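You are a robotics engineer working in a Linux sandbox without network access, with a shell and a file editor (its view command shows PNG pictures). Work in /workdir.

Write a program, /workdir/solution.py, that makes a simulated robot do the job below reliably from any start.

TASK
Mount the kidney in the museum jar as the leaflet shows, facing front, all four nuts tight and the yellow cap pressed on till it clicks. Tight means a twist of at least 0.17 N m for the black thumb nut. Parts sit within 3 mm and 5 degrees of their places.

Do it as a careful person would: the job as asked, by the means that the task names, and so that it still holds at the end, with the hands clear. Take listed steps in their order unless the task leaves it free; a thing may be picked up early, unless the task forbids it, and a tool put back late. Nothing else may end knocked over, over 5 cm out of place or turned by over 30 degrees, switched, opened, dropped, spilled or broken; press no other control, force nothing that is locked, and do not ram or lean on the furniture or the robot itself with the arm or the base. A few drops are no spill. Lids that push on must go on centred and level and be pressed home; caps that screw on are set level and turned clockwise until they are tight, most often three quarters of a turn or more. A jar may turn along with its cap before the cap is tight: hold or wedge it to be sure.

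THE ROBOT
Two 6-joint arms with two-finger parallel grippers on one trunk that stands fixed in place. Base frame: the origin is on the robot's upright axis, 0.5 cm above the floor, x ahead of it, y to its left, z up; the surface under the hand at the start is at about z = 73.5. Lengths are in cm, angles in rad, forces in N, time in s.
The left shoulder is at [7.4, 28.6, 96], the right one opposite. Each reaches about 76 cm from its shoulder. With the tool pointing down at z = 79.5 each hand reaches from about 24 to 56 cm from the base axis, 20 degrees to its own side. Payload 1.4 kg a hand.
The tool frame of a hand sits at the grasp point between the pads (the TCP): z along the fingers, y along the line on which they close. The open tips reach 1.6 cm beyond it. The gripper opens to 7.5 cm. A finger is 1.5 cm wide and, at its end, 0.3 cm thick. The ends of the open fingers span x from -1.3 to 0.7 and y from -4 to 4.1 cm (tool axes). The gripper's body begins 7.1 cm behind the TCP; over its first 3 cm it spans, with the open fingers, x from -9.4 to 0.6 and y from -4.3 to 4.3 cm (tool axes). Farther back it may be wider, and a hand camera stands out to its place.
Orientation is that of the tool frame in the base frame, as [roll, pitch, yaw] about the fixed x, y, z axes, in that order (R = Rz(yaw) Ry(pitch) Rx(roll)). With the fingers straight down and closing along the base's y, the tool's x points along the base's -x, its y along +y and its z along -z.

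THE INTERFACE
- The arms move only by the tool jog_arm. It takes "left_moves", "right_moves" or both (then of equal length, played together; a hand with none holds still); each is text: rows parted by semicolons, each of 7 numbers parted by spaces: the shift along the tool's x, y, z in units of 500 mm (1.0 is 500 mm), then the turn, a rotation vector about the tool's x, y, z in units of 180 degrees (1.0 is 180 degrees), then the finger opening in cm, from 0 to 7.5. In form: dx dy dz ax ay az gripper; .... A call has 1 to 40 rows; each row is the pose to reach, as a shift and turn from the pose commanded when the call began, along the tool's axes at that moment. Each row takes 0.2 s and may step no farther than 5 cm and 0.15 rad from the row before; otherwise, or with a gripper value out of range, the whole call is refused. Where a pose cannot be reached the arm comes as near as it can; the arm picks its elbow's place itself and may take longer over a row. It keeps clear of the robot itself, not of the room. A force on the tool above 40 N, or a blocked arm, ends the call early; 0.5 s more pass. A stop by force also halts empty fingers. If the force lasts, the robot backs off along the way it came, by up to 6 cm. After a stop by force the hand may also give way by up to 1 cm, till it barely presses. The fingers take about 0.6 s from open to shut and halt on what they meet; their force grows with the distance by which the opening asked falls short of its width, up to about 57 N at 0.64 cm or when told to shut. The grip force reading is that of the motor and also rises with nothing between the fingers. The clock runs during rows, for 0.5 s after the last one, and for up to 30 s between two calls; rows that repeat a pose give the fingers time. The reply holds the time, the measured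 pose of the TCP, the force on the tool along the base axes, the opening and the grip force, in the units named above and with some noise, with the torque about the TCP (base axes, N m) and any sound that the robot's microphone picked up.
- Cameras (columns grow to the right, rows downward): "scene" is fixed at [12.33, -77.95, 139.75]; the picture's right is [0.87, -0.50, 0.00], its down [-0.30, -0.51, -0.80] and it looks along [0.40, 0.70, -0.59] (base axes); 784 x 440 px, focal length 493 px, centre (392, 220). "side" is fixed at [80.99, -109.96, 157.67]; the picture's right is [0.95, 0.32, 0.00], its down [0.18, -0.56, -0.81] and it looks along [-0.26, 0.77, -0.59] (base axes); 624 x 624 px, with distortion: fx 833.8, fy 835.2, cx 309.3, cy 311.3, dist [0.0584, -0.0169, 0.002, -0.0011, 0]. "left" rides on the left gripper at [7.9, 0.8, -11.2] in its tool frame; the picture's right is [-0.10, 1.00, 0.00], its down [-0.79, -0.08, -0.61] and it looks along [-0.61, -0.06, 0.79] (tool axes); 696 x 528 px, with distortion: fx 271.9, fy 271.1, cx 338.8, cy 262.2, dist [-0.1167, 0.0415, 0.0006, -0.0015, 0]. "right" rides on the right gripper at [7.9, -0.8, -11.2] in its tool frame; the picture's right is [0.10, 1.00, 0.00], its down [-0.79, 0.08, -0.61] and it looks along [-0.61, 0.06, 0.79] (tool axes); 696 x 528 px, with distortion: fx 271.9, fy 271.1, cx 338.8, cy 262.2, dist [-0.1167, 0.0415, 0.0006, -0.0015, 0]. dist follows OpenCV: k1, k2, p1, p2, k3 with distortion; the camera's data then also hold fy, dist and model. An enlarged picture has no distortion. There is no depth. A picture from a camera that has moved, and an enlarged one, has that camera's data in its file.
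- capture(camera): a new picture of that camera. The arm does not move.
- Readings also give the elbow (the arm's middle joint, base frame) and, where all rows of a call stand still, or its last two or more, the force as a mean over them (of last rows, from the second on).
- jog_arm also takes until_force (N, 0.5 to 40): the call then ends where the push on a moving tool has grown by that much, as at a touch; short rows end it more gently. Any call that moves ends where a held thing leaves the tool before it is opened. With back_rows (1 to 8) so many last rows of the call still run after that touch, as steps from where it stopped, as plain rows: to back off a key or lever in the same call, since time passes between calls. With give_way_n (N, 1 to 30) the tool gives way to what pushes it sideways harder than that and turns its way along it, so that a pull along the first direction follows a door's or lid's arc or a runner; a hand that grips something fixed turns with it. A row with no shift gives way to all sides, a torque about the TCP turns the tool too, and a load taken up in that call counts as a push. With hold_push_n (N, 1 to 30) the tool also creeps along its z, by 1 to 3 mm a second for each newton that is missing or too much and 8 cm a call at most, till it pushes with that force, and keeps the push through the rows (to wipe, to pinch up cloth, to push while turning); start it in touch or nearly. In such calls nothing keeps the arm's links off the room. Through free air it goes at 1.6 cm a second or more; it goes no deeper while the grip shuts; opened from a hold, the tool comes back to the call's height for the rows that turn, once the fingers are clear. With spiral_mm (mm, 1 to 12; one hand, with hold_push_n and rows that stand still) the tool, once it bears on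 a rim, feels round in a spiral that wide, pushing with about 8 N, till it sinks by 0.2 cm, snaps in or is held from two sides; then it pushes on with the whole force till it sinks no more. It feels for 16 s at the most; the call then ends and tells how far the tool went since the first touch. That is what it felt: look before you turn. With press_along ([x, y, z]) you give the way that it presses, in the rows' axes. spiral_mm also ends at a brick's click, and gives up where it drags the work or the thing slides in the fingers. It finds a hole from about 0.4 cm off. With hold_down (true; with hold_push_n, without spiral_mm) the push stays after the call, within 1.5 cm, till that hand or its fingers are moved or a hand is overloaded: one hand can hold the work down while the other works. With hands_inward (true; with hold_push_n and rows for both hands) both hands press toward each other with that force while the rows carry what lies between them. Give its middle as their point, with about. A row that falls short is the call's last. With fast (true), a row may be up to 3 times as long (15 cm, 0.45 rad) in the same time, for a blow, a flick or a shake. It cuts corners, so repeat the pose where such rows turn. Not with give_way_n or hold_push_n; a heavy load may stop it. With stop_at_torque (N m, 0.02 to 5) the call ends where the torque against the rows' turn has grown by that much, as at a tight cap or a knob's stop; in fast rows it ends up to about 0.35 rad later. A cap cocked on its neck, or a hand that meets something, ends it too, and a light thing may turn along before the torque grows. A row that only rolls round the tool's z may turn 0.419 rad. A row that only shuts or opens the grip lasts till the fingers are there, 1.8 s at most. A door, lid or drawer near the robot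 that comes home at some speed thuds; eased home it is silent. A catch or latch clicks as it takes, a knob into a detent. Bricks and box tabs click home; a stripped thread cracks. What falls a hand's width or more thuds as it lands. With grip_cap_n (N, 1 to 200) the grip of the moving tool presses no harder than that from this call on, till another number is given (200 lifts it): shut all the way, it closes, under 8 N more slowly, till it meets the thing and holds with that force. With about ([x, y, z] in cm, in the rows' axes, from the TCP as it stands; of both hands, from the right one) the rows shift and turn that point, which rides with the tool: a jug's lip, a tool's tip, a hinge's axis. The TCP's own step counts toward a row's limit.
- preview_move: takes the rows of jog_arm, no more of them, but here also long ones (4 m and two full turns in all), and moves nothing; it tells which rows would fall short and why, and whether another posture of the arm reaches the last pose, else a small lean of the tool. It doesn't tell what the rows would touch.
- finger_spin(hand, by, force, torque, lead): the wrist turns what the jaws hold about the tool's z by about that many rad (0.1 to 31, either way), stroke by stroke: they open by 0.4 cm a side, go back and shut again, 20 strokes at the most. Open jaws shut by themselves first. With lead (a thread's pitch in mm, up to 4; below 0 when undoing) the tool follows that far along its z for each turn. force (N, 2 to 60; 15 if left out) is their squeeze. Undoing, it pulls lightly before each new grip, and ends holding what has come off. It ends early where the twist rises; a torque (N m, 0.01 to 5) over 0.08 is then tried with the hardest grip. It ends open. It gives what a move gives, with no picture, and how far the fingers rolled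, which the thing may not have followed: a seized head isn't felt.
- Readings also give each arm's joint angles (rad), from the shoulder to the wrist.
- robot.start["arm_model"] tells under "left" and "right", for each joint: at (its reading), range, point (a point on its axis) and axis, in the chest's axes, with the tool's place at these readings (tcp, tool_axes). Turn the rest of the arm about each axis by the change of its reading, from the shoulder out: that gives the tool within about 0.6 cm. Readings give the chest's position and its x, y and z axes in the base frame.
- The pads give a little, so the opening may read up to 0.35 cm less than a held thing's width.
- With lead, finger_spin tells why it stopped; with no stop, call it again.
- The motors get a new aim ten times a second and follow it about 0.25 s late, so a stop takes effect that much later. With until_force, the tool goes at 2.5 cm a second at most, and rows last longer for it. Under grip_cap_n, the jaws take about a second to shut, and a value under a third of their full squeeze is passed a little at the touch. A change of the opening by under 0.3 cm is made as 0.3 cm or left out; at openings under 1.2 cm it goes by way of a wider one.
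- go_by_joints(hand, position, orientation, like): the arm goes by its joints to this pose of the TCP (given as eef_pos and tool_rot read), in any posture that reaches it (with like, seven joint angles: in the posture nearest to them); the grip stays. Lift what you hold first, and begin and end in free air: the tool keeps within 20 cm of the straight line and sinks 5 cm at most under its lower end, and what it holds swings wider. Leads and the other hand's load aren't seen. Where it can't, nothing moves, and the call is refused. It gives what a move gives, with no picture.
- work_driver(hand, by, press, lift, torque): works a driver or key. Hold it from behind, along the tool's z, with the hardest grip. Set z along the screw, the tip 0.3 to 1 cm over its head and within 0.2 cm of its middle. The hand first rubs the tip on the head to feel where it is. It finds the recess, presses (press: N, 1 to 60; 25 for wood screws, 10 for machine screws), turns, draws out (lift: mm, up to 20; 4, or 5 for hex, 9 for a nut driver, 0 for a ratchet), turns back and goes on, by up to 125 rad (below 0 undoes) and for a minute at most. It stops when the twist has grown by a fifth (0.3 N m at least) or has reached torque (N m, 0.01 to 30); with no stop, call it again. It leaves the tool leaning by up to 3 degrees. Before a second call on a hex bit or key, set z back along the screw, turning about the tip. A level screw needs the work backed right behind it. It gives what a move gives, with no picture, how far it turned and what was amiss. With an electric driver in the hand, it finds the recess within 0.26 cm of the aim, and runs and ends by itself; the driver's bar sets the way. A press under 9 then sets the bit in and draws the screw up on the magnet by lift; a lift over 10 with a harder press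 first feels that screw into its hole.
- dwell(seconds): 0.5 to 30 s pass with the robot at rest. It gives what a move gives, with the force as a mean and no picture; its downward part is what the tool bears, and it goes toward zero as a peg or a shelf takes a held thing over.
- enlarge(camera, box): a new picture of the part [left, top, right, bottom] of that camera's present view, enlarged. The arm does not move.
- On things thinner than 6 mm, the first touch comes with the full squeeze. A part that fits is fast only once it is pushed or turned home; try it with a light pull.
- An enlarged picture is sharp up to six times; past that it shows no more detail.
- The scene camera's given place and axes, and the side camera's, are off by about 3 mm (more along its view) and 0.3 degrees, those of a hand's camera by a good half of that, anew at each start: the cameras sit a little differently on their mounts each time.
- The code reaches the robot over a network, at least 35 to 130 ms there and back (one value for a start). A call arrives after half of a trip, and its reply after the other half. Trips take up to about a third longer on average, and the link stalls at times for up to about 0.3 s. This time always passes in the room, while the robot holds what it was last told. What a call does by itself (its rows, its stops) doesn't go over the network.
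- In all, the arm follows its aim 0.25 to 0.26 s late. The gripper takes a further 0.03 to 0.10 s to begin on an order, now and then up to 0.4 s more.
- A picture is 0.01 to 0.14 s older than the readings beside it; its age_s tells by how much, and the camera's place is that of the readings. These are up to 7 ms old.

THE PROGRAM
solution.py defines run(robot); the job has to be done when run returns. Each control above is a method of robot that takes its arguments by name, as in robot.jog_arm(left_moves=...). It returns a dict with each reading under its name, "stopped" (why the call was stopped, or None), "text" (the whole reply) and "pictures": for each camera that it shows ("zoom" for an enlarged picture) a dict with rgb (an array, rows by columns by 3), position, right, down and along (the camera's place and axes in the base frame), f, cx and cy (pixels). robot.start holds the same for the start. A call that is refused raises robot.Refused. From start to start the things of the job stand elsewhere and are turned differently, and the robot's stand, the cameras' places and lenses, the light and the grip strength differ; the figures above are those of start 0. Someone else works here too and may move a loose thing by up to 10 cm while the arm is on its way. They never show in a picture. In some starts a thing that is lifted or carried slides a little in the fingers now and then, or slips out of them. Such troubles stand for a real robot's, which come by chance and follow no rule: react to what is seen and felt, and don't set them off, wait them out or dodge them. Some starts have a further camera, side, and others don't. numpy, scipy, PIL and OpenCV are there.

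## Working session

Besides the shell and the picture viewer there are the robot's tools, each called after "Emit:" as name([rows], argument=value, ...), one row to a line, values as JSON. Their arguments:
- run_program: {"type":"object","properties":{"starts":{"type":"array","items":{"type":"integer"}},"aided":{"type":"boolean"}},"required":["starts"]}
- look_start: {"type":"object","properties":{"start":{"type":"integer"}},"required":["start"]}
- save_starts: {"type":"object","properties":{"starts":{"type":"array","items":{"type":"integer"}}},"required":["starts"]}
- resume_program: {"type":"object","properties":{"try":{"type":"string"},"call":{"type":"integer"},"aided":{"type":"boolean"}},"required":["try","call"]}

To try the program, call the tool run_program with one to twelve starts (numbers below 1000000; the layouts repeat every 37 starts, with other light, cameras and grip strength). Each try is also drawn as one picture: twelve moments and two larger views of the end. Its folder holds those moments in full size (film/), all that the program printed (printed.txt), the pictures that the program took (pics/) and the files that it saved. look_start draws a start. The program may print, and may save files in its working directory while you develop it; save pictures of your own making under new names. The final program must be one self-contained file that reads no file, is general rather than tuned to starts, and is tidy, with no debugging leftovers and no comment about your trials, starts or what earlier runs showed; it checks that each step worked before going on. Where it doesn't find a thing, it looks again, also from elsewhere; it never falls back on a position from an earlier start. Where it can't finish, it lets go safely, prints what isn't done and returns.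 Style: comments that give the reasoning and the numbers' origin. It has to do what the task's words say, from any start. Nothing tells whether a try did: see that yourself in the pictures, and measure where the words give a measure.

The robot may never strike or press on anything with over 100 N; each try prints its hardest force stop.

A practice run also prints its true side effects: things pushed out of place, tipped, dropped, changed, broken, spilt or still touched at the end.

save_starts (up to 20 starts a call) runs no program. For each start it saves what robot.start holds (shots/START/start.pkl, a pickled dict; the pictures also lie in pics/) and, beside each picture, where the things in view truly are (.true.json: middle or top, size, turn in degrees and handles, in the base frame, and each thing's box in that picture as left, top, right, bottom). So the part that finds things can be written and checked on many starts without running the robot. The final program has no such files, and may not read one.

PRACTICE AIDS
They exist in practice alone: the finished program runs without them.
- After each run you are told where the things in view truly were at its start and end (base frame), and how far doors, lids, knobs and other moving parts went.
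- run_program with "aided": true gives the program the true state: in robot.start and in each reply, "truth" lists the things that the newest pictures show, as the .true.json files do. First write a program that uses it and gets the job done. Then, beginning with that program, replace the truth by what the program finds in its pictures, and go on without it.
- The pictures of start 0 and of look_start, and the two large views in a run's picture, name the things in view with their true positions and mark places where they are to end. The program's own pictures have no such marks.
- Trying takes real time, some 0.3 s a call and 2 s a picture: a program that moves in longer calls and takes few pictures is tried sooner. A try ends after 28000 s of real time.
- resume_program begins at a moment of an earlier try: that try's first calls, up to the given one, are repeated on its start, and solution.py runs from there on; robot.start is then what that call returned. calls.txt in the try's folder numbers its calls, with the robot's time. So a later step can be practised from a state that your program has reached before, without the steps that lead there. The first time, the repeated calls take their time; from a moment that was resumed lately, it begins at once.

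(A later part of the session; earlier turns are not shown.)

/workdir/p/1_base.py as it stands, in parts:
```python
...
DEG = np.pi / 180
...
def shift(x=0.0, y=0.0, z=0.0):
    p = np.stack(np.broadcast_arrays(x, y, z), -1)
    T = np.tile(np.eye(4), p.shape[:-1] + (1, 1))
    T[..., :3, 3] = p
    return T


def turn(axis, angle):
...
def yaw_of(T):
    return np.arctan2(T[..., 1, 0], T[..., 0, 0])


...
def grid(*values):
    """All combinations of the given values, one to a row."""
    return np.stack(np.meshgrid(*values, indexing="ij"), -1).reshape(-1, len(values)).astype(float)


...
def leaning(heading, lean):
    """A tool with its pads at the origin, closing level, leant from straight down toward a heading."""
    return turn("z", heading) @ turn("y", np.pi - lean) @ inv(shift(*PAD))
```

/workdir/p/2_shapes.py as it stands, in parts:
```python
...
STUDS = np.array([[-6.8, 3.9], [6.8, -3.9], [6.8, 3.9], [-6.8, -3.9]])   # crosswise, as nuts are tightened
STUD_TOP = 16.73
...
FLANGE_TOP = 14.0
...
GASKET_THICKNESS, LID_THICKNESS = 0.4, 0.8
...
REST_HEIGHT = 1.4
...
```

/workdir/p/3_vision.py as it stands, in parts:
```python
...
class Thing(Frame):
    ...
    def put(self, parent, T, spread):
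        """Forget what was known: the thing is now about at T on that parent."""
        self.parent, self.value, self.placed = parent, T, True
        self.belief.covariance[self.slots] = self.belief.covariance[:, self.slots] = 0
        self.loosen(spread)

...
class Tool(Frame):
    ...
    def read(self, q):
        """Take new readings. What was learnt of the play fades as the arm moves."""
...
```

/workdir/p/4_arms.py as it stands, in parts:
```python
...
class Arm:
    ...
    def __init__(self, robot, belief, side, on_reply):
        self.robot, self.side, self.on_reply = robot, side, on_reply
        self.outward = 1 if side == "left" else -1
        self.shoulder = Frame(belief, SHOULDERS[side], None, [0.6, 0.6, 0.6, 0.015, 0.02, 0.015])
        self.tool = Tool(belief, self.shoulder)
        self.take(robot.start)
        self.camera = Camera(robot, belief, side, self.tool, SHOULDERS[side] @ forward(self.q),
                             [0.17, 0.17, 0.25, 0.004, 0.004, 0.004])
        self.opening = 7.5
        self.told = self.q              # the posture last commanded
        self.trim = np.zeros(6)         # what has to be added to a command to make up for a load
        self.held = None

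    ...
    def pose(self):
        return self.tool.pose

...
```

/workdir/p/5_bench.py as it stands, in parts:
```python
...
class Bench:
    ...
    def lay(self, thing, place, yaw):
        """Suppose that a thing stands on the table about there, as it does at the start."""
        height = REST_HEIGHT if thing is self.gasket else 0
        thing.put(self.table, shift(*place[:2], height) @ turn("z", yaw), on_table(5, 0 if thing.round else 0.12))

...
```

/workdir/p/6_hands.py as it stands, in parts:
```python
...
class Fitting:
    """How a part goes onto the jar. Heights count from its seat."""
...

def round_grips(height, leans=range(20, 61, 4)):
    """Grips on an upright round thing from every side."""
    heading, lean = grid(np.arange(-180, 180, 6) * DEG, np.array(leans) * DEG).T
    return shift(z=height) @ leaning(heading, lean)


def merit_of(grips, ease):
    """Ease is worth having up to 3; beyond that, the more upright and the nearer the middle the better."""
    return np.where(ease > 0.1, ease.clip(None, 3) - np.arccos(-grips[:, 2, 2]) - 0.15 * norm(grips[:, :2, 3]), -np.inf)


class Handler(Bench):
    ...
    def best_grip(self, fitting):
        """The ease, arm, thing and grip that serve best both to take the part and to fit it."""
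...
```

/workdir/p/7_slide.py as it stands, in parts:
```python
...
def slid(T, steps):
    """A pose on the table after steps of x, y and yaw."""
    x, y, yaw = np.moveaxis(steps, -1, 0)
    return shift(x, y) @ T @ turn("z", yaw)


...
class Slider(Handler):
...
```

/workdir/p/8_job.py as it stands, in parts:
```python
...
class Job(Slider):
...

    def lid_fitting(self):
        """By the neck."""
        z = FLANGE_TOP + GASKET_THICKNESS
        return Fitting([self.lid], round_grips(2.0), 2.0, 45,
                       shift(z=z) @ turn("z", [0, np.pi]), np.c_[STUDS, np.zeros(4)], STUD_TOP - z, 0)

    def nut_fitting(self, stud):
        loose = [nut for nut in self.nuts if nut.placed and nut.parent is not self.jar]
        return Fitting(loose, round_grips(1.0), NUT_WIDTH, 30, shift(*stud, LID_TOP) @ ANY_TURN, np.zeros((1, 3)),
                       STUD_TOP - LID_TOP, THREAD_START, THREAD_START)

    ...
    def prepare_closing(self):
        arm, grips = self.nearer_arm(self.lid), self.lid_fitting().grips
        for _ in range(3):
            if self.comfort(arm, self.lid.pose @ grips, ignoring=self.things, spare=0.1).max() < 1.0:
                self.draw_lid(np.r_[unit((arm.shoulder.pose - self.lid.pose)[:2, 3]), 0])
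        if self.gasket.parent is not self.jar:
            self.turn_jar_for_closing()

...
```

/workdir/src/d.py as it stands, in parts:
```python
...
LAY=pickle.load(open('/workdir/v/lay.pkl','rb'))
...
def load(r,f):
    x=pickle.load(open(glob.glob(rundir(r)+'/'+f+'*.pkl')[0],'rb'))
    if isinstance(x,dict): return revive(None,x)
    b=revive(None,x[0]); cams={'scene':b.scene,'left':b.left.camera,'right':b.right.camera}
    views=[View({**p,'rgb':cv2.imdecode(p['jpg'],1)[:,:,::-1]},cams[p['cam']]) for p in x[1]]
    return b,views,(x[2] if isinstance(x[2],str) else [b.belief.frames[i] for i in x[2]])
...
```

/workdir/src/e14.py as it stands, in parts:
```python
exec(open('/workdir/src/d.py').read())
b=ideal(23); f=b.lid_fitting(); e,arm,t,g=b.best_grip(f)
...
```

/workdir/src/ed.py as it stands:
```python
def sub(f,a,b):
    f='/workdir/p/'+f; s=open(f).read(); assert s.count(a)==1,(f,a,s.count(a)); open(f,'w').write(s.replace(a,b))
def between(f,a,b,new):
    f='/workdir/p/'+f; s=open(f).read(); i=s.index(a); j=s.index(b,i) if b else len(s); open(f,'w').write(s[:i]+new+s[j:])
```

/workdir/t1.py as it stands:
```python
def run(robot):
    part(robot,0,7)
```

```bash
cd /workdir && cat > /tmp/a.py <<'E'
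exec(open('/workdir/src/d.py').read())
def rg(h,dh,dl,back):
    heading, lean = grid(np.arange(-180, 180, dh) * DEG, np.arange(20,61,dl) * DEG).T
    return shift(z=h) @ turn('z',heading)@shift(-back)@leaning(0, lean)
o=LAY[23]
for d in sorted(glob.glob('/workdir/runs/04[01]_*')):
    r=d.split('/')[-1].replace('_start','.')
    if not os.path.exists(d+'/cp_05.pkl'): continue
    b=load(r,'cp_05')
    for t,T in [(b.jar,o['jar']),(b.holder,o['holder']),(b.gasket,o['gasket']),(b.lid,o['lid']),(b.cap,o['cap'])]+list(zip(b.nuts,o['nuts'])): b.lay(t,T[:3,3],yaw_of(T))
    out=[]
    for g in rg(2,6,4,0),rg(2,3,2,0),rg(2.2,3,2,0),rg(2.2,3,2,0.25):
        out.append(max(0,b.best_grip(replace(b.lid_fitting(),grips=g))[0]))
    print(r,round(b.table.pose[2,3],1),np.array(out))
E
python3 /tmp/a.py; grep -n "def lid_shape" -A16 p/2_shapes.py;  grep -n "def jar_shape" -A26 p/2_shapes.py; grep -n "^FINGER" -B2 -A4 p/2_shapes.py
```

```text
040.1 74.2 [1.41 1.49 1.48 1.66]
040.11 74.7 [0.   0.15 0.52 0.58]
040.2 73.3 [0.11 0.33 0.66 0.64]
040.28 74.7 [0.71 0.8  0.88 0.95]
040.3 74.9 [0.31 0.45 0.67 0.64]
040.4 73.7 [0.   0.   0.13 0.24]
040.6 74.0 [0.   0.13 0.18 0.37]
040.7 74.0 [0.7  0.8  0.88 0.94]
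041.12 73.6 [1.69 1.69 1.89 2.07]
041.16 74.1 [0.31 0.53 0.75 0.64]
041.17 74.4 [0.   0.13 0.22 0.41]
041.18 74.3 [0.82 0.89 0.88 1.06]
041.21 74.3 [0.   0.21 0.59 0.64]
041.23 73.1 [0.   0.   0.12 0.  ]
041.25 74.6 [0.93 1.02 1.01 1.19]
159:def lid_shape():
160-    s = Shape()
161-    s.convex(s.box(both(8.2), both(5.3), (0, LID_THICKNESS)), "glass", crease=0.7, solid=False)
162-    s.box(both(1), both(1), (LID_THICKNESS, NECK_TOP))
163-    s.convex(lathe([(1.0, LID_THICKNESS), (1.0, NECK_TOP)]), "steel", 2.0, 1.0)
164-    s.opening(lathe([(0.58, NECK_TOP)]), "steel", 2.0)
165-    for x, y in STUDS:
166-        s.opening(lathe([(0.32, LID_THICKNESS)], x, y), "glass")
167-    return s
168-
169-
170-def nut_shape():
171-    s = Shape()
172-    s.box(both(1.1), both(1.1), (0, NUT_HEIGHT))
173-    s.convex(lathe([(0.75, 0), (0.75, 0.45)]), "dark", 0.7)
174-    s.convex(lathe([(1.17, 0.42), (1.28, 0.52), (1.28, 1.2), (1.17, 1.3)]), "dark", 0.5)
175-    s.convex(lathe([(1.17, 1.3), (1.17, NUT_HEIGHT)]), "plain", 1.0, 1.0, above=1.3)      # its top shines grey
91:def jar_shape():
92-    s = Shape()
93-    s.box(both(9), both(6.5), (0, 1.52))
94-    s.box(both(5.8), both(3.4), (1.52, FLANGE_TOP))
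95-    s.convex(np.vstack([grid(both(9), both(6.38), (0.12, 1.4)), grid(both(8.88), both(6.5), (0.12, 1.4)),
96-                        grid(both(8.88), both(6.38), (0, 1.52))]), "dark", above=0.12)
97-    s.convex(s.box(both(8.2), both(5.3), (13.2, FLANGE_TOP)), "glass", 0.7, 0.5, solid=False)
98-    for x in (-5.2, -4.6), (4.6, 5.2):
99-        for a, b in (-0.46, 0.04), (0.67, 1.64), (2.27, 2.8):
100-            s.convex(np.vstack([grid(x, (a, b), (JAR_FLOOR, 13.1)), grid(x, (a + 0.2, b - 0.2), [13.71])]),
101-                     "plain", 0.6, 0.5)
102-    for x, y in STUDS:
103-        s.box((x - 0.25, x + 0.25), (y - 0.25, y + 0.25), (FLANGE_TOP, STUD_TOP))
104-        s.convex(lathe([(0.25, FLANGE_TOP), (0.25, STUD_TOP - 0.17), (0.14, STUD_TOP)], x, y, 16), "steel", 1.5)
105-    return s
106-
107-
108-def holder_shape():
109-    s = Shape()
110-    s.convex(s.box(both(7), both(6), (0, 0.78)), "wood", crease=0.5, above=0)
111-    for x in (-6.38, -3.62), (3.62, 6.38):
112-        for y in (-4.0, -2.73), (-2.06, -0.83), (2.0, 3.28), (3.94, 5.18):
113-            s.convex(s.box(x, y, (0.78, 3.38)), "steel", 0.5, 1.0, above=0.78)
114-    return s
115-
116-
117-def plate_shape():
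186-
187-# A finger from its tip to its root: tool z, the x of its two edges, and its thickness.
188:FINGER = np.array([(1.6, -0.55, 0.45, 0.22), (0, -1.75, 0.65, 0.48), (-1, -2.45, 0.67, 0.65), (-3, -3.9, 0.75, 1.33),
189-                   (-4.4, -5.3, 0.85, 1.85), (-5.7, -9.3, 1.0, 2.4), (-9, -9.4, 1.0, 2.4)])
190-
191-
192-def finger_outline(opening):
```

```bash
cd /workdir && grep -n "round_grips" p/*.py && python3 - <<'E'
import sys; sys.path.insert(0,'/workdir/src')
from ed import *
between('6_hands.py','def round_grips(','def merit_of(','''def round_grips(height, short=0.0, step=4):
    """Grips on an upright round thing from every side, with the pads so far short of its axis."""
    heading, lean = grid(np.arange(-180, 180, 1.5 * step) * DEG, np.arange(20, 61, step) * DEG).T
    return turn("z", heading) @ shift(-short, 0, height) @ leaning(0, lean)


''')
between('8_job.py','    def lid_fitting(self):','    def nut_fitting(','''    def lid_fitting(self):
        """By the neck; where that is hard to get at, by its top and with the very fingertips."""
        z = FLANGE_TOP + GASKET_THICKNESS
        fitting = Fitting([self.lid], round_grips(2.0), 2.0, 45,
                          shift(z=z) @ turn("z", [0, np.pi]), np.c_[STUDS, np.zeros(4)], STUD_TOP - z, 0)
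        return fitting if self.best_grip(fitting)[0] > self.EASY else replace(fitting, grips=round_grips(2.3, 0.3, 2))

''')
sub('4_arms.py','[0.6, 0.6, 0.6, 0.015, 0.02, 0.015]','[0.9, 0.5, 0.6, 0.015, 0.02, 0.015]')
E
cat > /tmp/a.py <<'E'
exec(open('/workdir/src/d.py').read())
def fake(self,thing,step,arm,grip,w,ap):
    thing.value=slid(thing.value,step)
Slider.slide=fake
o=LAY[23]
for d in sorted(glob.glob('/workdir/runs/04[01]_*')):
    r=d.split('/')[-1].replace('_start','.')
    if not os.path.exists(d+'/cp_05.pkl'): continue
    b=load(r,'cp_05')
    for t,T in [(b.jar,o['jar']),(b.holder,o['holder']),(b.gasket,o['gasket']),(b.lid,o['lid']),(b.cap,o['cap'])]+list(zip(b.nuts,o['nuts'])): b.lay(t,T[:3,3],yaw_of(T))
    b.rest.put(b.table,shift(z=-REST_HEIGHT)@b.gasket.value,np.zeros(6))
    b.homes={t:t.pose for t in (b.jar,b.holder)}
    e=b.best_grip(b.lid_fitting())[0]; t=time.time(); b.prepare_closing()
    print(r,round(e,2),round(b.best_grip(b.lid_fitting())[0],2),round(time.time()-t))
E
python3 /tmp/a.py
```

```text
p/6_hands.py:23:def round_grips(height, leans=range(20, 61, 4)):
p/6_hands.py:224:        arm, tool = self.point_at(thing, spot, round_grips(PAD_HEIGHT - 0.15), 0, most)
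p/8_job.py:41:        return Fitting([self.lid], round_grips(2.0), 2.0, 45,
p/8_job.py:46:        return Fitting(loose, round_grips(1.0), NUT_WIDTH, 30, shift(*stud, LID_TOP) @ ANY_TURN, np.zeros((1, 3)),
p/8_job.py:51:        return Fitting([self.cap], round_grips(1.0), 2.7, 15, seat @ ANY_TURN, np.zeros((1, 3)),
p/8_job.py:102:        grips = round_grips(0) @ shift(*PAD) @ turn("z", 12 * DEG) @ inv(shift(*corner))
040.1 1.41 1.41 0
040.11 0.78 0.78 1
040.2 0.76 0.76 1
040.28 0.71 0.71 0
040.3 0.91 0.91 1
[262 8s] plan jar 0.8734421309655733 0.9788208915385871 False
040.4 0.44 0.44 4
[277 12s] plan jar 0.8735466787410318 0.9789124168884805 False
040.6 0.44 0.44 4
040.7 0.7 0.7 0
041.12 1.69 1.69 0
041.16 0.97 0.97 1
[279 18s] plan jar 0.8733936523981412 0.9787907408494123 False
041.17 0.44 0.44 4
041.18 0.82 0.82 0
[272 23s] plan jar 1.2691808748626716 1.475495436422569 False
041.21 0.67 0.67 4
[219 27s] plan jar 0.7471660445337154 0.7471660445337154 False
041.23 0.37 0.37 4
041.25 0.93 0.93 0
```

```bash
cd /workdir && Q=1 ./pl | cut -c1-200; ./mk t1.py
```

```text
 0 H hl-3.2:52 l81:3.1/2.3 l69:3.6/2.9 (0.0  57) hl-2.8:52 (0.1   0) J  r38:1.7/6.8 r24:3.8/3.1 | 10s
 1 H l69:3.2/3.3 l66:3.8/3.5   J  r38:1.7/1.7 r40:3.1/3.5 | 3s
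 2 H hl-4.2:55 l75:2.4/2.9 l69:3.8/2.9 (0.4  11) (0.4  11) J  r35:1.7/1.9 r36:3.5/3.1 | 10s
 3 H hl-4.2:52 l75:3.0/4.6 l48:3.6/3.1 (2.3  28) hl-2.8:43 (0.6  -1) J  l15:1.8/2.0 r40:3.1/4.4 | 11s
 4 H hl-4.2:49 l75:3.0/4.9 l45:3.8/3.5 (0.2  28) hl-2.8:37 (0.3  -0) J  l15:1.8/2.6 r44:3.8/3.4 | 10s
 5 H l54:3.2/2.9 l54:3.8/3.9   J  l33:1.7/2.5 FAIL | 4s
 6 H hl-4.2:49 l75:1.5/1.2 l75:3.2/2.8 (1.7  28) hl-2.8:40 (0.2  -1) J  l30:1.7/1.7 r52:3.1/3.6 | 9s
 7 H hl-4.2:49 l69:3.2/4.2 l57:3.8/3.0 (0.3  16) (0.3  16) J  l20:1.8/2.2 r32:3.8/3.2 | 10s
 8 H hl+4.2:52 hl-3.2:49 l84:2.9/2.5 l81:3.7/3.0 (3.9  64) hl-2.8:49 hl+2.8:46 (0.5   2) J  l55:1.3/1.9 r48:3.8/3.5 | 12s
 9 H hl-4.2:55 l84:1.9/1.4 l81:2.7/2.0 (3.2  48) hl-2.8:40 (0.4   2) J  l52:1.7/1.5 r56:0.9/0.3 | 13s
10 H l87:0.7/0.8 l69:2.8/4.1   J  l28:1.7/2.1 r36:3.8/3.4 | 3s
11 H l66:1.0/1.1 l66:3.8/3.2   J  r15:1.8/3.0 r20:3.8/3.2 | 3s
12 H jl-3.0:49 l87:0.8/2.1 l69:3.7/2.9   J(0.6   8) (0.6   8) r30:1.7/5.0 r24:3.8/3.0 | 3s
13 H l60:3.2/3.5 l57:3.8/3.8   J  l25:1.8/1.9 r32:3.8/3.3 | 3s
14 H jl-3.0:52 hl-4.2:49 l81:3.1/3.5 l69:3.8/3.3 (1.7  40) hl-2.8:43 (0.3   3) J(0.3  21) (0.3  21) l43:1.7/2.4 r40:3.8/3.2 | 8s
15 H jl-3.0:58 hl-4.2:49 l81:3.1/3.2 l75:3.8/3.3 (0.1  20) hl-2.8:46 (0.5   1) J(0.3  18) (0.3  18) l50:1.4/1.5 r40:3.8/3.2 | 9s
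16 H hl-4.2:55 l69:2.9/2.9 l66:3.8/3.6 (0.6  13) (0.6  13) J  l25:1.8/2.1 r32:3.8/3.0 | 9s
17 H hl-4.2:52 l72:3.1/4.8 l57:3.8/3.6 (1.8  38) hl-2.8:40 (0.4   1) J  l23:1.8/2.0 r40:3.8/3.5 | 8s
18 H jl-3.0:52 l81:2.4/2.5 l72:3.6/3.1   J(0.5  12) (0.5  12) r20:1.8/2.2 r28:3.1/3.9 | 4s
19 H hl-3.2:49 l75:2.8/2.8 l66:3.8/3.4 (0.0  49) hl-2.8:40 (0.1   0) J  l18:1.8/2.0 r36:3.8/3.2 | 10s
20 H hl-4.2:55 l81:2.2/1.6 l69:3.8/2.8 (0.4  35) hl-2.8:43 (0.4   0) J  l33:1.7/1.8 r40:3.2/3.6 | 10s
21 H hl-4.2:55 l75:2.5/3.1 l69:3.4/3.4 (0.6  27) hl-2.8:31 (0.2  -0) J  r35:1.7/1.8 r36:3.8/3.5 | 10s
22 H hl-4.2:55 l81:2.5/2.2 l78:3.4/2.8 (2.1  12) (2.1  12) J  r35:1.7/1.8 r40:3.3/4.5 | 10s
23 H hl-4.2:52 l84:2.7/2.5 l78:3.8/2.9 (0.4   8) (0.4   8) J  r25:1.8/3.9 r52:1.0/3.6 | 12s
24 H jl-3.0:61 hl-4.2:52 l81:1.9/3.6 l75:3.1/3.9 (6.3  36) hl-2.8:43 (0.3  -0) J(0.2  11) (0.2  11) l50:1.2/0.9 r40:3.3/4.3 | 12s
25 H hl-4.2:49 l69:2.9/3.9 l42:3.8/3.1 (0.1   8) (0.1   8) J  l15:1.8/3.4 r52:3.4/3.9 | 10s
26 H hl-4.2:55 l57:3.2/3.3 l57:3.8/3.2 (0.2  29) hl-2.8:22 (0.5   2) J  l15:1.8/3.3 l48:3.2/2.7 | 10s
27 H jl-3.0:52 hl-4.2:52 l81:3.0/2.8 l75:3.8/3.1 (0.4  26) hl-2.8:43 (0.6   0) J(0.4  16) (0.4  16) l45:1.7/2.3 r52:1.7/1.2 | 9s
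28 H hl-3.2:49 l84:2.3/0.8 l75:3.7/2.2 (2.0  45) hl-2.8:46 (0.3   0) J  r52:1.7/7.9 r32:3.8/3.0 | 9s
29 H hl-4.2:49 l75:2.7/2.3 l66:3.8/3.2 (0.3  43) hl-2.8:37 (0.3   2) J  l33:1.7/2.2 r24:3.8/3.0 | 9s
30 H jl-3.0:52 r81:1.0/1.2 hl-4.2:55 l75:2.7/4.3 (0.5  17) (0.5  17) J(0.1   8) (0.1   8) r28:1.7/3.1 r28:3.8/3.2 | 6s
31 H jl-3.0:58 hl-4.2:49 l81:3.1/4.2 l69:3.8/2.7 (0.3  26) hl-2.8:40 (0.4   1) J(0.6  21) (0.6  21) r45:1.7/2.2 r32:3.2/3.3 | 9s
32 H hl-4.2:40 l60:3.0/3.5 l54:3.8/3.5 (2.0  48) hl-2.8:34 (0.2  -1) J  l20:1.8/2.3 r36:3.8/3.3 | 9s
33 H jl-3.0:61 hl-4.2:49 l81:3.1/3.0 l66:3.8/3.3 (2.3  38) hl-2.8:43 (0.4  -0) J(0.4  13) (0.4  13) r18:1.8/3.0 r20:3.8/3.3 | 9s
34 H hl+4.2:43 l75:2.9/2.8 l69:3.8/2.8 (6.4  65) hl-2.8:40 (0.2  -2) J  l20:1.8/2.1 r40:3.8/3.2 | 9s
35 H hl-4.2:49 l75:3.0/1.4 l75:3.8/2.9 (0.4  21) hl-2.8:43 (0.3   1) J  l33:1.7/1.8 r52:3.4/2.6 | 8s
36 H hl-3.2:49 l75:2.3/1.2 l75:3.6/2.7 (2.3  49) hl-2.8:43 (0.6  -1) J  l35:1.7/1.9 r40:3.8/3.1 | 9s
```

Emit:
run_program(starts=[22,23,26,27,29,30,31,32])

```text
start 22: the program ran to its end; ended at 372 s after 331 calls; force stops 0; side effects: none; picture: runs/042_start22/film.png
truly, at the start (base frame, cm): blue backing plate middle [67.1, 21.2, 79.8], turned -76.0 degrees; kidney mount middle [60.2, 19.6, 79.8], turned -76.0 degrees; red fibre gasket middle [41.3, 18.9, 75.0], turned -88.0 degrees; clear jar lid middle [61.8, -30.6, 74.8], turned -17.0 degrees; black thumb nut middle [41.1, -12.1, 74.1], turned 68.0 degrees; black thumb nut middle [37.7, -21.2, 74.1], turned 13.0 degrees; black thumb nut middle [49.5, -19.5, 74.1], turned -10.0 degrees; black thumb nut middle [43.3, -20.6, 74.1], turned 11.0 degrees; yellow filler cap middle [42.6, -28.5, 74.2], turned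 -29.0 degrees; museum jar middle [55.9, -4.0, 81.7], turned -92.0 degrees; gasket rest middle [41.3, 18.9, 74.1], turned -88.0 degrees
truly, at the end (base frame, cm): blue backing plate middle [57.8, -4.1, 81.2], turned -92.0 degrees; kidney mount middle [55.3, -3.9, 81.2], turned -92.0 degrees; red fibre gasket middle [55.9, -4.1, 87.6], turned -92.0 degrees; clear jar lid middle [55.9, -3.9, 89.2], turned 88.0 degrees; black thumb nut middle [41.1, -12.1, 74.1], turned 68.0 degrees; black thumb nut middle [37.7, -21.2, 74.1], turned 13.0 degrees; black thumb nut middle [49.5, -19.5, 74.1], turned -10.0 degrees; black thumb nut middle [43.3, -20.6, 74.1], turned 11.0 degrees; yellow filler cap middle [42.6, -28.5, 74.2], turned -29.0 degrees; museum jar middle [55.9, -4.0, 81.7], turned -92.0 degrees; gasket rest middle [41.3, 18.9, 74.1], turned -88.0 degrees; plate holder middle [65.3, 19.6, 75.1], turned -65.0 degrees; leaflet middle [90.0, -20.9, 86.7], turned -86.0 degrees

start 23: the program ran to its end; ended at 377 s after 324 calls; force stops 0; side effects: none; picture: runs/042_start23/film.png
truly, at the start (base frame, cm): blue backing plate middle [70.4, 12.3, 79.4], turned -79.0 degrees; kidney mount middle [63.4, 10.9, 79.4], turned -79.0 degrees; red fibre gasket middle [41.8, 16.8, 74.6], turned -87.0 degrees; clear jar lid middle [70.5, -9.5, 74.4], turned 175.0 degrees; black thumb nut middle [33.1, -24.6, 73.7], turned -29.0 degrees; black thumb nut middle [39.9, -36.8, 73.7], turned -15.0 degrees; black thumb nut middle [39.4, -18.7, 73.7], turned 3.0 degrees; black thumb nut middle [54.0, -25.0, 73.7], turned -49.0 degrees; yellow filler cap middle [34.5, -45.8, 73.8], turned -17.0 degrees; museum jar middle [53.3, -11.0, 81.4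], turned -96.0 degrees; gasket rest middle [41.8, 16.8, 73.7], turned -87.0 degrees
truly, at the end (base frame, cm): blue backing plate middle [55.2, -11.3, 80.8], turned -96.0 degrees; kidney mount middle [52.7, -10.8, 80.8], turned -96.0 degrees; red fibre gasket middle [53.3, -11.0, 87.2], turned -96.0 degrees; clear jar lid middle [53.4, -11.0, 88.8], turned 84.0 degrees; black thumb nut middle [33.1, -24.6, 73.7], turned -29.0 degrees; black thumb nut middle [39.9, -36.8, 73.7], turned -15.0 degrees; black thumb nut middle [39.4, -18.7, 73.7], turned 3.0 degrees; black thumb nut middle [54.0, -25.0, 73.7], turned -49.0 degrees; yellow filler cap middle [34.5, -45.8, 73.8], turned -17.0 degrees; museum jar middle [53.3, -11.0, 81.4], turned -96.0 degrees; plate holder middle [66.4, 11.1, 74.7], turned -71.0 degrees; gasket rest middle [41.8, 16.8, 73.7], turned -87.0 degrees; leaflet middle [90.5, -30.0, 86.3], turned -92.0 degrees

start 26: the program ran to its end; ended at 456 s after 378 calls; force stops 0; side effects: none; picture: runs/042_start26/film.png
truly, at the start (base frame, cm): blue backing plate middle [53.4, 44.8, 79.8], turned -88.0 degrees; kidney mount middle [46.3, 44.5, 79.8], turned -88.0 degrees; red fibre gasket middle [33.3, 42.4, 75.0], turned -81.0 degrees; clear jar lid middle [60.9, 0.9, 74.9], turned 15.0 degrees; black thumb nut middle [41.9, 13.3, 74.1], turned -1.0 degrees; black thumb nut middle [39.1, -8.9, 74.1], turned 22.0 degrees; black thumb nut middle [37.8, 1.5, 74.1], turned 25.0 degrees; black thumb nut middle [47.3, -0.7, 74.1], turned -140.0 degrees; yellow filler cap middle [44.3, -11.3, 74.2], turned -164.0 degrees; gasket rest middle [33.3, 42.4, 74.1], turned -81.0 degrees; museum jar middle [51.0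, 18.9, 81.8], turned -82.0 degrees; plate holder middle [49.8, 44.7, 75.1], turned -88.0 degrees; molar tooth middle [64.7, -39.0, 76.7], turned -82.0 degrees; incisor tooth middle [65.5, -44.8, 77.0], turned -82.0 degrees; premolar tooth middle [66.3, -50.5, 76.9], turned -82.0 degrees
truly, at the end (base frame, cm): blue backing plate middle [53.0, 19.2, 81.2], turned -82.0 degrees; kidney mount middle [50.4, 18.9, 81.2], turned -82.0 degrees; red fibre gasket middle [51.0, 19.0, 87.6], turned 98.0 degrees; clear jar lid middle [51.0, 18.9, 89.3], turned -82.0 degrees; black thumb nut middle [41.9, 13.3, 74.1], turned -1.0 degrees; black thumb nut middle [39.1, -8.9, 74.1], turned 22.0 degrees; black thumb nut middle [37.8, 1.5, 74.1], turned 25.0 degrees; black thumb nut middle [47.3, -0.7, 74.1], turned -140.0 degrees; yellow filler cap middle [44.3, -11.3, 74.2], turned -164.0 degrees; museum jar middle [51.0, 18.9, 81.8], turned -82.0 degrees; plate holder middle [49.7, 44.8, 75.1], turned -86.0 degrees; gasket rest middle [33.3, 42.4, 74.1], turned -81.0 degrees; leaflet middle [84.4, 10.0, 86.7], turned -88.0 degrees

start 27: the program ran to its end; ended at 545 s after 481 calls; force stops 0; side effects: none; picture: runs/042_start27/film.png
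truly, at the start (base frame, cm): blue backing plate middle [71.6, 31.9, 81.2], turned -78.0 degrees; kidney mount middle [64.6, 30.5, 81.1], turned -78.0 degrees; red fibre gasket middle [50.5, 27.3, 76.4], turned -75.0 degrees; clear jar lid middle [62.6, -20.6, 76.2], turned 165.0 degrees; black thumb nut middle [41.3, -9.3, 75.5], turned 22.0 degrees; black thumb nut middle [45.9, -12.9, 75.5], turned 15.0 degrees; black thumb nut middle [41.8, 2.9, 75.5], turned -7.0 degrees; black thumb nut middle [52.1, -8.1, 75.5], turned 2.0 degrees; yellow filler cap middle [38.6, -22.4, 75.6], turned 154.0 degrees; molar tooth middle [61.6, -53.8, 78.1], turned -94.0 degrees; gasket rest middle [50.5, 27.3, 75.5], turned -75.0 degrees; incisor tooth middle [61.2, -59.6, 78.4], turned -94.0 degrees; premolar tooth middle [60.9, -65.4, 78.2], turned -94.0 degrees
truly, at the end (base frame, cm): blue backing plate middle [60.6, 5.8, 82.6], turned -79.0 degrees; kidney mount middle [58.1, 5.3, 82.6], turned -79.0 degrees; red fibre gasket middle [58.6, 5.5, 89.0], turned -79.0 degrees; clear jar lid middle [58.6, 5.4, 90.6], turned 101.0 degrees; black thumb nut middle [41.3, -9.3, 75.5], turned 22.0 degrees; black thumb nut middle [45.9, -12.9, 75.5], turned 15.0 degrees; black thumb nut middle [41.8, 2.9, 75.5], turned -7.0 degrees; black thumb nut middle [52.1, -8.1, 75.5], turned 2.0 degrees; yellow filler cap middle [38.6, -22.4, 75.6], turned 154.0 degrees; museum jar middle [58.7, 5.5, 83.1], turned -79.0 degrees; plate holder middle [67.5, 31.3, 76.5], turned -77.0 degrees; gasket rest middle [50.5, 27.3, 75.5], turned -75.0 degrees; leaflet middle [86.3, -12.8, 88.0], turned -98.0 degrees
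Mishap: I don't see the lid where it should be

start 29: the program ran to its end; ended at 480 s after 435 calls; force stops 0; side effects: none; picture: runs/042_start29/film.png
truly, at the start (base frame, cm): blue backing plate middle [60.2, 13.8, 80.1], turned -126.0 degrees; kidney mount middle [54.5, 18.0, 80.0], turned -126.0 degrees; red fibre gasket middle [37.8, 24.0, 75.3], turned -90.0 degrees; clear jar lid middle [52.1, -28.3, 75.1], turned 98.0 degrees; black thumb nut middle [36.7, -12.6, 74.4], turned -19.0 degrees; black thumb nut middle [36.6, -19.7, 74.4], turned -20.0 degrees; black thumb nut middle [30.5, -7.3, 74.4], turned -27.0 degrees; black thumb nut middle [31.4, -19.3, 74.4], turned -66.0 degrees; yellow filler cap middle [31.1, -25.6, 74.5], turned -42.0 degrees; gasket rest middle [37.8, 24.0, 74.4], turned -90.0 degrees; museum jar middle [50.0, -3.9, 82.0], turned -95.0 degrees; plate holder middle [57.3, 15.9, 75.4], turned -126.0 degrees
truly, at the end (base frame, cm): blue backing plate middle [52.0, -4.0, 81.5], turned -95.0 degrees; kidney mount middle [49.4, -3.8, 81.5], turned -95.0 degrees; red fibre gasket middle [50.0, -3.8, 87.9], turned -96.0 degrees; clear jar lid middle [50.0, -3.9, 89.5], turned 85.0 degrees; black thumb nut middle [36.7, -12.6, 74.4], turned -19.0 degrees; black thumb nut middle [36.6, -19.7, 74.4], turned -20.0 degrees; black thumb nut middle [30.5, -7.3, 74.4], turned -27.0 degrees; black thumb nut middle [31.4, -19.3, 74.4], turned -66.0 degrees; yellow filler cap middle [31.1, -25.6, 74.5], turned -42.0 degrees; museum jar middle [50.0, -3.9, 82.0], turned -95.0 degrees; plate holder middle [57.1, 16.0, 75.4], turned -126.0 degrees; gasket rest middle [37.8, 24.0, 74.4], turned -90.0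 degrees; leaflet middle [83.2, -18.8, 86.9], turned -112.0 degrees
Mishap: the fingers shut to 0.00 cm on the holder

start 30: the program ran to its end; ended at 475 s after 413 calls; force stops 0; side effects: none; picture: runs/042_start30/film.png
truly, at the start (base frame, cm): blue backing plate middle [65.8, 11.8, 81.3], turned -104.0 degrees; kidney mount middle [59.0, 13.6, 81.3], turned -104.0 degrees; red fibre gasket middle [42.6, 16.4, 76.5], turned -108.0 degrees; clear jar lid middle [57.3, -30.6, 76.3], turned -33.0 degrees; black thumb nut middle [37.1, -18.3, 75.6], turned 17.0 degrees; black thumb nut middle [31.7, -27.8, 75.6], turned -35.0 degrees; black thumb nut middle [42.0, -21.2, 75.6], turned -7.0 degrees; black thumb nut middle [37.1, -31.4, 75.6], turned 107.0 degrees; yellow filler cap middle [29.6, -33.5, 75.7], turned 103.0 degrees; museum jar middle [51.9, -6.8, 83.3], turned -97.0 degrees; gasket rest middle [42.6, 16.4, 75.6], turned -108.0 degrees
truly, at the end (base frame, cm): blue backing plate middle [53.0, -6.6, 82.7], turned -85.0 degrees; kidney mount middle [50.5, -6.8, 82.7], turned -85.0 degrees; red fibre gasket middle [51.1, -6.9, 89.1], turned -85.0 degrees; clear jar lid middle [51.1, -6.8, 90.7], turned -85.0 degrees; black thumb nut middle [37.1, -18.3, 75.6], turned 17.0 degrees; black thumb nut middle [31.7, -27.8, 75.6], turned -35.0 degrees; black thumb nut middle [42.0, -21.2, 75.6], turned -7.0 degrees; black thumb nut middle [37.1, -31.4, 75.6], turned 107.0 degrees; yellow filler cap middle [29.6, -33.5, 75.7], turned 103.0 degrees; museum jar middle [51.1, -6.8, 83.3], turned -85.0 degrees; gasket rest middle [42.6, 16.4, 75.6], turned -108.0 degrees; plate holder middle [62.2, 12.5, 76.6], turned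 -106.0 degrees; leaflet middle [81.4, -37.4, 88.2], turned -91.0 degrees

start 31: the program ran to its end; ended at 442 s after 399 calls; force stops 0; side effects: none; picture: runs/042_start31/film.png
truly, at the start (base frame, cm): blue backing plate middle [67.3, 15.9, 79.9], turned -91.0 degrees; kidney mount middle [60.3, 16.0, 79.9], turned -91.0 degrees; red fibre gasket middle [48.1, 22.0, 75.1], turned -114.0 degrees; clear jar lid middle [56.1, -36.0, 74.9], turned -16.0 degrees; black thumb nut middle [43.8, -15.2, 74.2], turned -34.0 degrees; black thumb nut middle [50.6, -21.8, 74.2], turned -52.0 degrees; black thumb nut middle [56.2, -23.5, 74.2], turned 17.0 degrees; black thumb nut middle [39.1, -19.7, 74.2], turned -43.0 degrees; yellow filler cap middle [44.5, -47.0, 74.3], turned -95.0 degrees; gasket rest middle [48.1, 22.0, 74.2], turned -114.0 degrees; museum jar middle [55.7, -8.2, 81.9], turned -102.0 degrees
truly, at the end (base frame, cm): blue backing plate middle [56.5, -8.2, 81.3], turned -83.0 degrees; kidney mount middle [54.0, -8.4, 81.3], turned -83.0 degrees; red fibre gasket middle [54.6, -8.4, 87.7], turned 97.0 degrees; clear jar lid middle [54.7, -8.3, 89.3], turned 97.0 degrees; black thumb nut middle [43.8, -15.2, 74.2], turned -34.0 degrees; black thumb nut middle [50.6, -21.8, 74.2], turned -52.0 degrees; black thumb nut middle [56.2, -23.5, 74.2], turned 17.0 degrees; black thumb nut middle [39.1, -19.7, 74.2], turned -43.0 degrees; yellow filler cap middle [44.5, -47.0, 74.3], turned -95.0 degrees; museum jar middle [54.6, -8.4, 81.9], turned -83.0 degrees; plate holder middle [63.5, 16.1, 75.2], turned -90.0 degrees; gasket rest middle [48.1, 22.0, 74.2], turned -114.0 degrees

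start 32: the program ran to its end; ended at 385 s after 360 calls; force stops 0; side effects: none; picture: runs/042_start32/film.png
truly, at the start (base frame, cm): blue backing plate middle [59.5, 24.6, 80.2], turned -124.0 degrees; kidney mount middle [53.6, 28.6, 80.2], turned -124.0 degrees; red fibre gasket middle [36.1, 23.7, 75.4], turned -71.0 degrees; clear jar lid middle [60.3, -27.8, 75.3], turned -72.0 degrees; black thumb nut middle [40.3, -8.4, 74.5], turned -9.0 degrees; black thumb nut middle [34.8, -21.9, 74.5], turned 36.0 degrees; black thumb nut middle [35.0, -12.2, 74.5], turned -152.0 degrees; black thumb nut middle [42.2, -16.3, 74.5], turned -25.0 degrees; yellow filler cap middle [47.6, -24.1, 74.6], turned 167.0 degrees; gasket rest middle [36.1, 23.7, 74.5], turned -71.0 degrees; museum jar middle [50.7, 2.9, 82.2], turned -85.0 degrees; molar tooth middle [61.2, -55.7, 77.1], turned -85.0 degrees; plate holder middle [56.5, 26.6, 75.5], turned -124.0 degrees; incisor tooth middle [61.7, -61.5, 77.4], turned -85.0 degrees
truly, at the end (base frame, cm): blue backing plate middle [52.7, 3.1, 81.6], turned -85.0 degrees; kidney mount middle [50.1, 2.9, 81.6], turned -85.0 degrees; red fibre gasket middle [50.8, 2.9, 88.0], turned -85.0 degrees; clear jar lid middle [50.8, 3.0, 89.7], turned -85.0 degrees; black thumb nut middle [40.3, -8.4, 74.5], turned -9.0 degrees; black thumb nut middle [34.8, -21.9, 74.5], turned 36.0 degrees; black thumb nut middle [35.0, -12.2, 74.5], turned -152.0 degrees; black thumb nut middle [42.2, -16.3, 74.5], turned -25.0 degrees; yellow filler cap middle [47.6, -24.1, 74.6], turned 167.0 degrees; museum jar middle [50.7, 2.9, 82.2], turned -85.0 degrees; plate holder middle [56.0, 27.3, 75.5], turned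 -124.0 degrees; gasket rest middle [36.1, 23.7, 74.5], turned -71.0 degrees; leaflet middle [85.1, -19.2, 87.1], turned -68.0 degrees
```

```bash
cd /workdir; for r in 27 29; do sed 's/  */ /g' runs/042_start$r/log.txt | grep -B9 -A12 TROUBLE | cut -c1-190; echo; done; grep -h "STEP 7" runs/042_*/log.txt
```

```text
[329 413s] grip right 0.9883783242765162 (-0.09 -0.85 2.52 | 180.0 56.0 -96.0)
[335 418s] o044 0.3s r:0.67 lid (63.05 -20.22 -0.00 | 0.0 0.0 -15.1) d0.18
[338 420s] o045 0.3s r:0.62 lid (63.06 -20.20 -0.00 | 0.0 0.0 -15.2) d0.02
[344 423s] shut 1.9
[361 456s] o046 4.1s r:-0.19/0.81/0.96 l:-0.06/0.81/0.89 lid (1.62 0.03 2.06 | 124.1 -5.2 -93.3) d0.01; jar (58.87 5.88 -0.00 | -0.0 -0.0 -78.1) d0.07; gasket (-0.06 -0.03 14.01 | 0.0 0.0 -0
[364 466s] o047 3.1s l:0.78/0.79/0.92 r:0.71/0.81/0.96 lid (2.08 -0.01 2.16 | 123.6 -11.0 -97.5) d0.47; jar (58.89 5.90 -0.00 | -0.0 -0.0 -78.1) d0.09; gasket (-0.06 -0.03 14.01 | 0.0 0.0 -0
[364 466s] inspect [ 0.04 -0.76 2.37 -2.55 -1.19 7.63] doubt 0.018
[376 488s] o048 3.5s r:0.57/0.77/0.97 l:0.04/0.68/0.91 lid (2.09 0.01 2.15 | 122.6 -12.2 -99.0) d0.03; jar (58.91 5.83 -0.00 | -0.0 -0.0 -78.2) d0.07; gasket (-0.05 -0.03 14.01 | 0.0 0.0 -0.
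[379 498s] o049 3.5s l:0.09/0.69/0.91 r:0.57/0.76/0.92 lid (2.10 0.00 2.16 | 122.6 -12.1 -99.0) d0.03; jar (58.89 5.82 -0.00 | -0.0 -0.0 -78.3) d0.08; gasket (-0.05 -0.03 14.01 | 0.0 0.0 -0.
[379 498s] TROUBLE I don't see the lid where it should be
[385 510s] o050 0.3s l:0.93 s:0.90 holder (67.47 31.81 0.00 | 0.0 -0.0 -76.8) d0.03
[388 512s] o051 0.4s l:0.83/0.90 s:0.83/0.94 jar (58.87 5.83 -0.00 | 0.0 0.0 -78.2) d0.08; gasket (-0.05 -0.03 14.01 | 0.0 0.0 -0.1) d0.01
[391 515s] o052 0.2s l:0.96 s:0.88 cap (39.01 -22.15 -0.00 | 0.0 0.0 180.0) d0.02
[394 517s] o053 0.2s l:0.90 s:0.95 nut (46.18 -12.62 -0.00 | 0.0 0.0 -180.0) d0.01
[397 519s] o054 0.2s l:0.90 s:0.95 nut (52.42 -7.78 -0.00 | 0.0 0.0 180.0) d0.01
[400 521s] o055 0.2s l:0.91 s:0.95 nut (41.57 -9.10 -0.00 | 0.0 0.0 -180.0) d0.01
[403 523s] o056 0.2s l:0.91 s:0.95 nut (41.97 3.17 -0.00 | 0.0 0.0 180.0) d0.01
[416 537s] o057 1.7s r:0.70/0.77/0.92 l:0.65/0.78/0.94 lid (2.17 0.01 2.07 | 122.7 -16.3 -100.8) d0.13; jar (58.81 5.81 -0.00 | 0.0 0.0 -78.3) d0.05; gasket (-0.04 -0.03 14.01 | 0.0 0.0 -0.1
[416 537s] inspect [-0.15 -0.04 3.24 -1.72 0.31 6.35] doubt 0.024
[428 551s] o058 2.4s r:0.60/0.77/0.93 l:0.71/0.78/0.94 lid (2.17 0.02 2.08 | 122.8 -16.1 -100.6) d0.02; jar (58.82 5.76 -0.00 | 0.0 0.0 -78.3) d0.05; gasket (-0.03 -0.03 14.01 | 0.1 0.0 -0.1
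[428 551s] inspect [-0.46 0.08 3.05 -0.15 0. 0.28] doubt 0.023
[433 557s] o059 0.7s r:0.67/0.80/0.94 l:0.78/0.78/0.96 lid (2.16 0.00 2.07 | 123.1 -16.0 -100.6) d0.03; jar (58.82 5.77 -0.00 | 0.0 0.0 -78.4) d0.01; gasket (-0.02 -0.03 14.01 | 0.1 -0.0 -0.

[214 296s] o026 0.8s r:0.79/0.77 s:0.88/0.69 jar (50.35 -3.76 0.00 | -0.0 -0.0 -95.1) d0.01; kidney (-0.06 0.30 2.19 | 0.1 0.1 0.2) d0.09
[214 296s] inspect [-0.06 -0.06 -0.01 0.14 0.07 0.24] doubt 0.025
[214 296s] ===== STEP 4 putting the holder back clock 238.2 MB 217
[214 296s] CHECKPOINT 04
[214 297s] plan holder -2.943290449931645 -0.0 (array([ 0.65, 1.32, -44.15]), 'left', '(-5.00 -4.08 3.33 | 180.0 40.0 -90.0)')
[225 306s] o027 0.2s l:0.91 holder (56.81 14.94 0.00 | 0.0 -0.0 -81.7) d0.03
[228 308s] o028 0.2s l:0.91 holder (56.81 14.95 0.00 | -0.0 -0.0 -81.6) d0.01
[232 311s] o029 0.4s l:0.90 holder (56.82 14.97 0.00 | -0.0 -0.0 -81.6) d0.02
[239 316s] o030 0.6s l:0.03 holder (56.82 14.97 0.00 | -0.0 -0.0 -81.6) d0.00
[245 322s] TROUBLE the fingers shut to 0.00 cm on the holder
[255 332s] o031 0.5s l:0.96 r:0.95 s:0.97 gasket (38.08 24.05 1.40 | 0.0 0.0 -89.6) d0.03
[259 335s] o032 0.4s l:0.91 r:0.87 s:0.84 holder (58.07 15.06 -0.00 | -0.0 -0.0 -87.7) d1.27
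[263 338s] o033 0.6s l:0.77 r:0.77 s:0.87 jar (50.35 -3.76 0.00 | -0.0 0.0 -95.1) d0.01
[267 341s] o034 0.4s l:0.82 r:0.96 s:0.72 lid (52.63 -28.20 0.00 | 0.0 -0.0 -81.6) d0.06
[270 343s] o035 0.2s l:0.96 s:0.96 cap (31.60 -25.61 -0.00 | 0.0 -0.0 180.0) d0.02
[274 345s] o036 0.2s l:0.87 r:0.83 s:0.90 nut (37.08 -19.62 0.00 | 0.0 0.0 180.0) d0.02
[278 348s] o037 0.2s l:0.86 r:0.88 s:0.90 nut (31.89 -19.28 -0.00 | 0.0 0.0 -180.0) d0.02
[282 350s] o038 0.3s l:0.92 r:0.88 s:0.92 nut (37.18 -12.55 0.00 | -0.0 0.0 -180.0) d0.00
[286 353s] o039 0.3s l:0.89 r:0.87 s:0.88 nut (30.93 -7.25 -0.00 | -0.0 0.0 180.0) d0.01
[286 353s] plan holder -2.556946864319352 -0.0 (array([ -0.62, 1.22, -38.36]), 'left', '(-5.00 -4.08 3.33 | 180.0 40.0 -90.0)')
[297 360s] o040 0.2s l:0.91 holder (58.15 15.02 -0.00 | -0.0 -0.0 -87.6) d0.05
[300 362s] o041 0.4s l:0.91 holder (58.16 15.02 -0.00 | -0.0 -0.0 -87.7) d0.01

[270 365s] ===== STEP 7 the lid on the gasket clock 301.2 MB 218
[255 363s] ===== STEP 7 the lid on the gasket clock 296.1 MB 220
[307 402s] ===== STEP 7 the lid on the gasket clock 360.6 MB 218
[329 412s] ===== STEP 7 the lid on the gasket clock 372.6 MB 218
[384 448s] ===== STEP 7 the lid on the gasket clock 417.2 MB 217
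[357 461s] ===== STEP 7 the lid on the gasket clock 406.0 MB 218
[333 405s] ===== STEP 7 the lid on the gasket clock 362.4 MB 219
[311 382s] ===== STEP 7 the lid on the gasket clock 326.0 MB 218
```

```bash
cd /workdir && ./m 042.29 3 520 o028 o029 o030 && cp v/m.jpg v/m1.jpg; ./m 042.27 3 520 o045 o046 o048 o057_r; python3 -c "
import cv2,numpy as np
cv2.imwrite('/workdir/v/m.jpg',np.vstack([cv2.imread('/workdir/v/m1.jpg'),cv2.imread('/workdir/v/m.jpg')]))"
```

```text
(no output)
```

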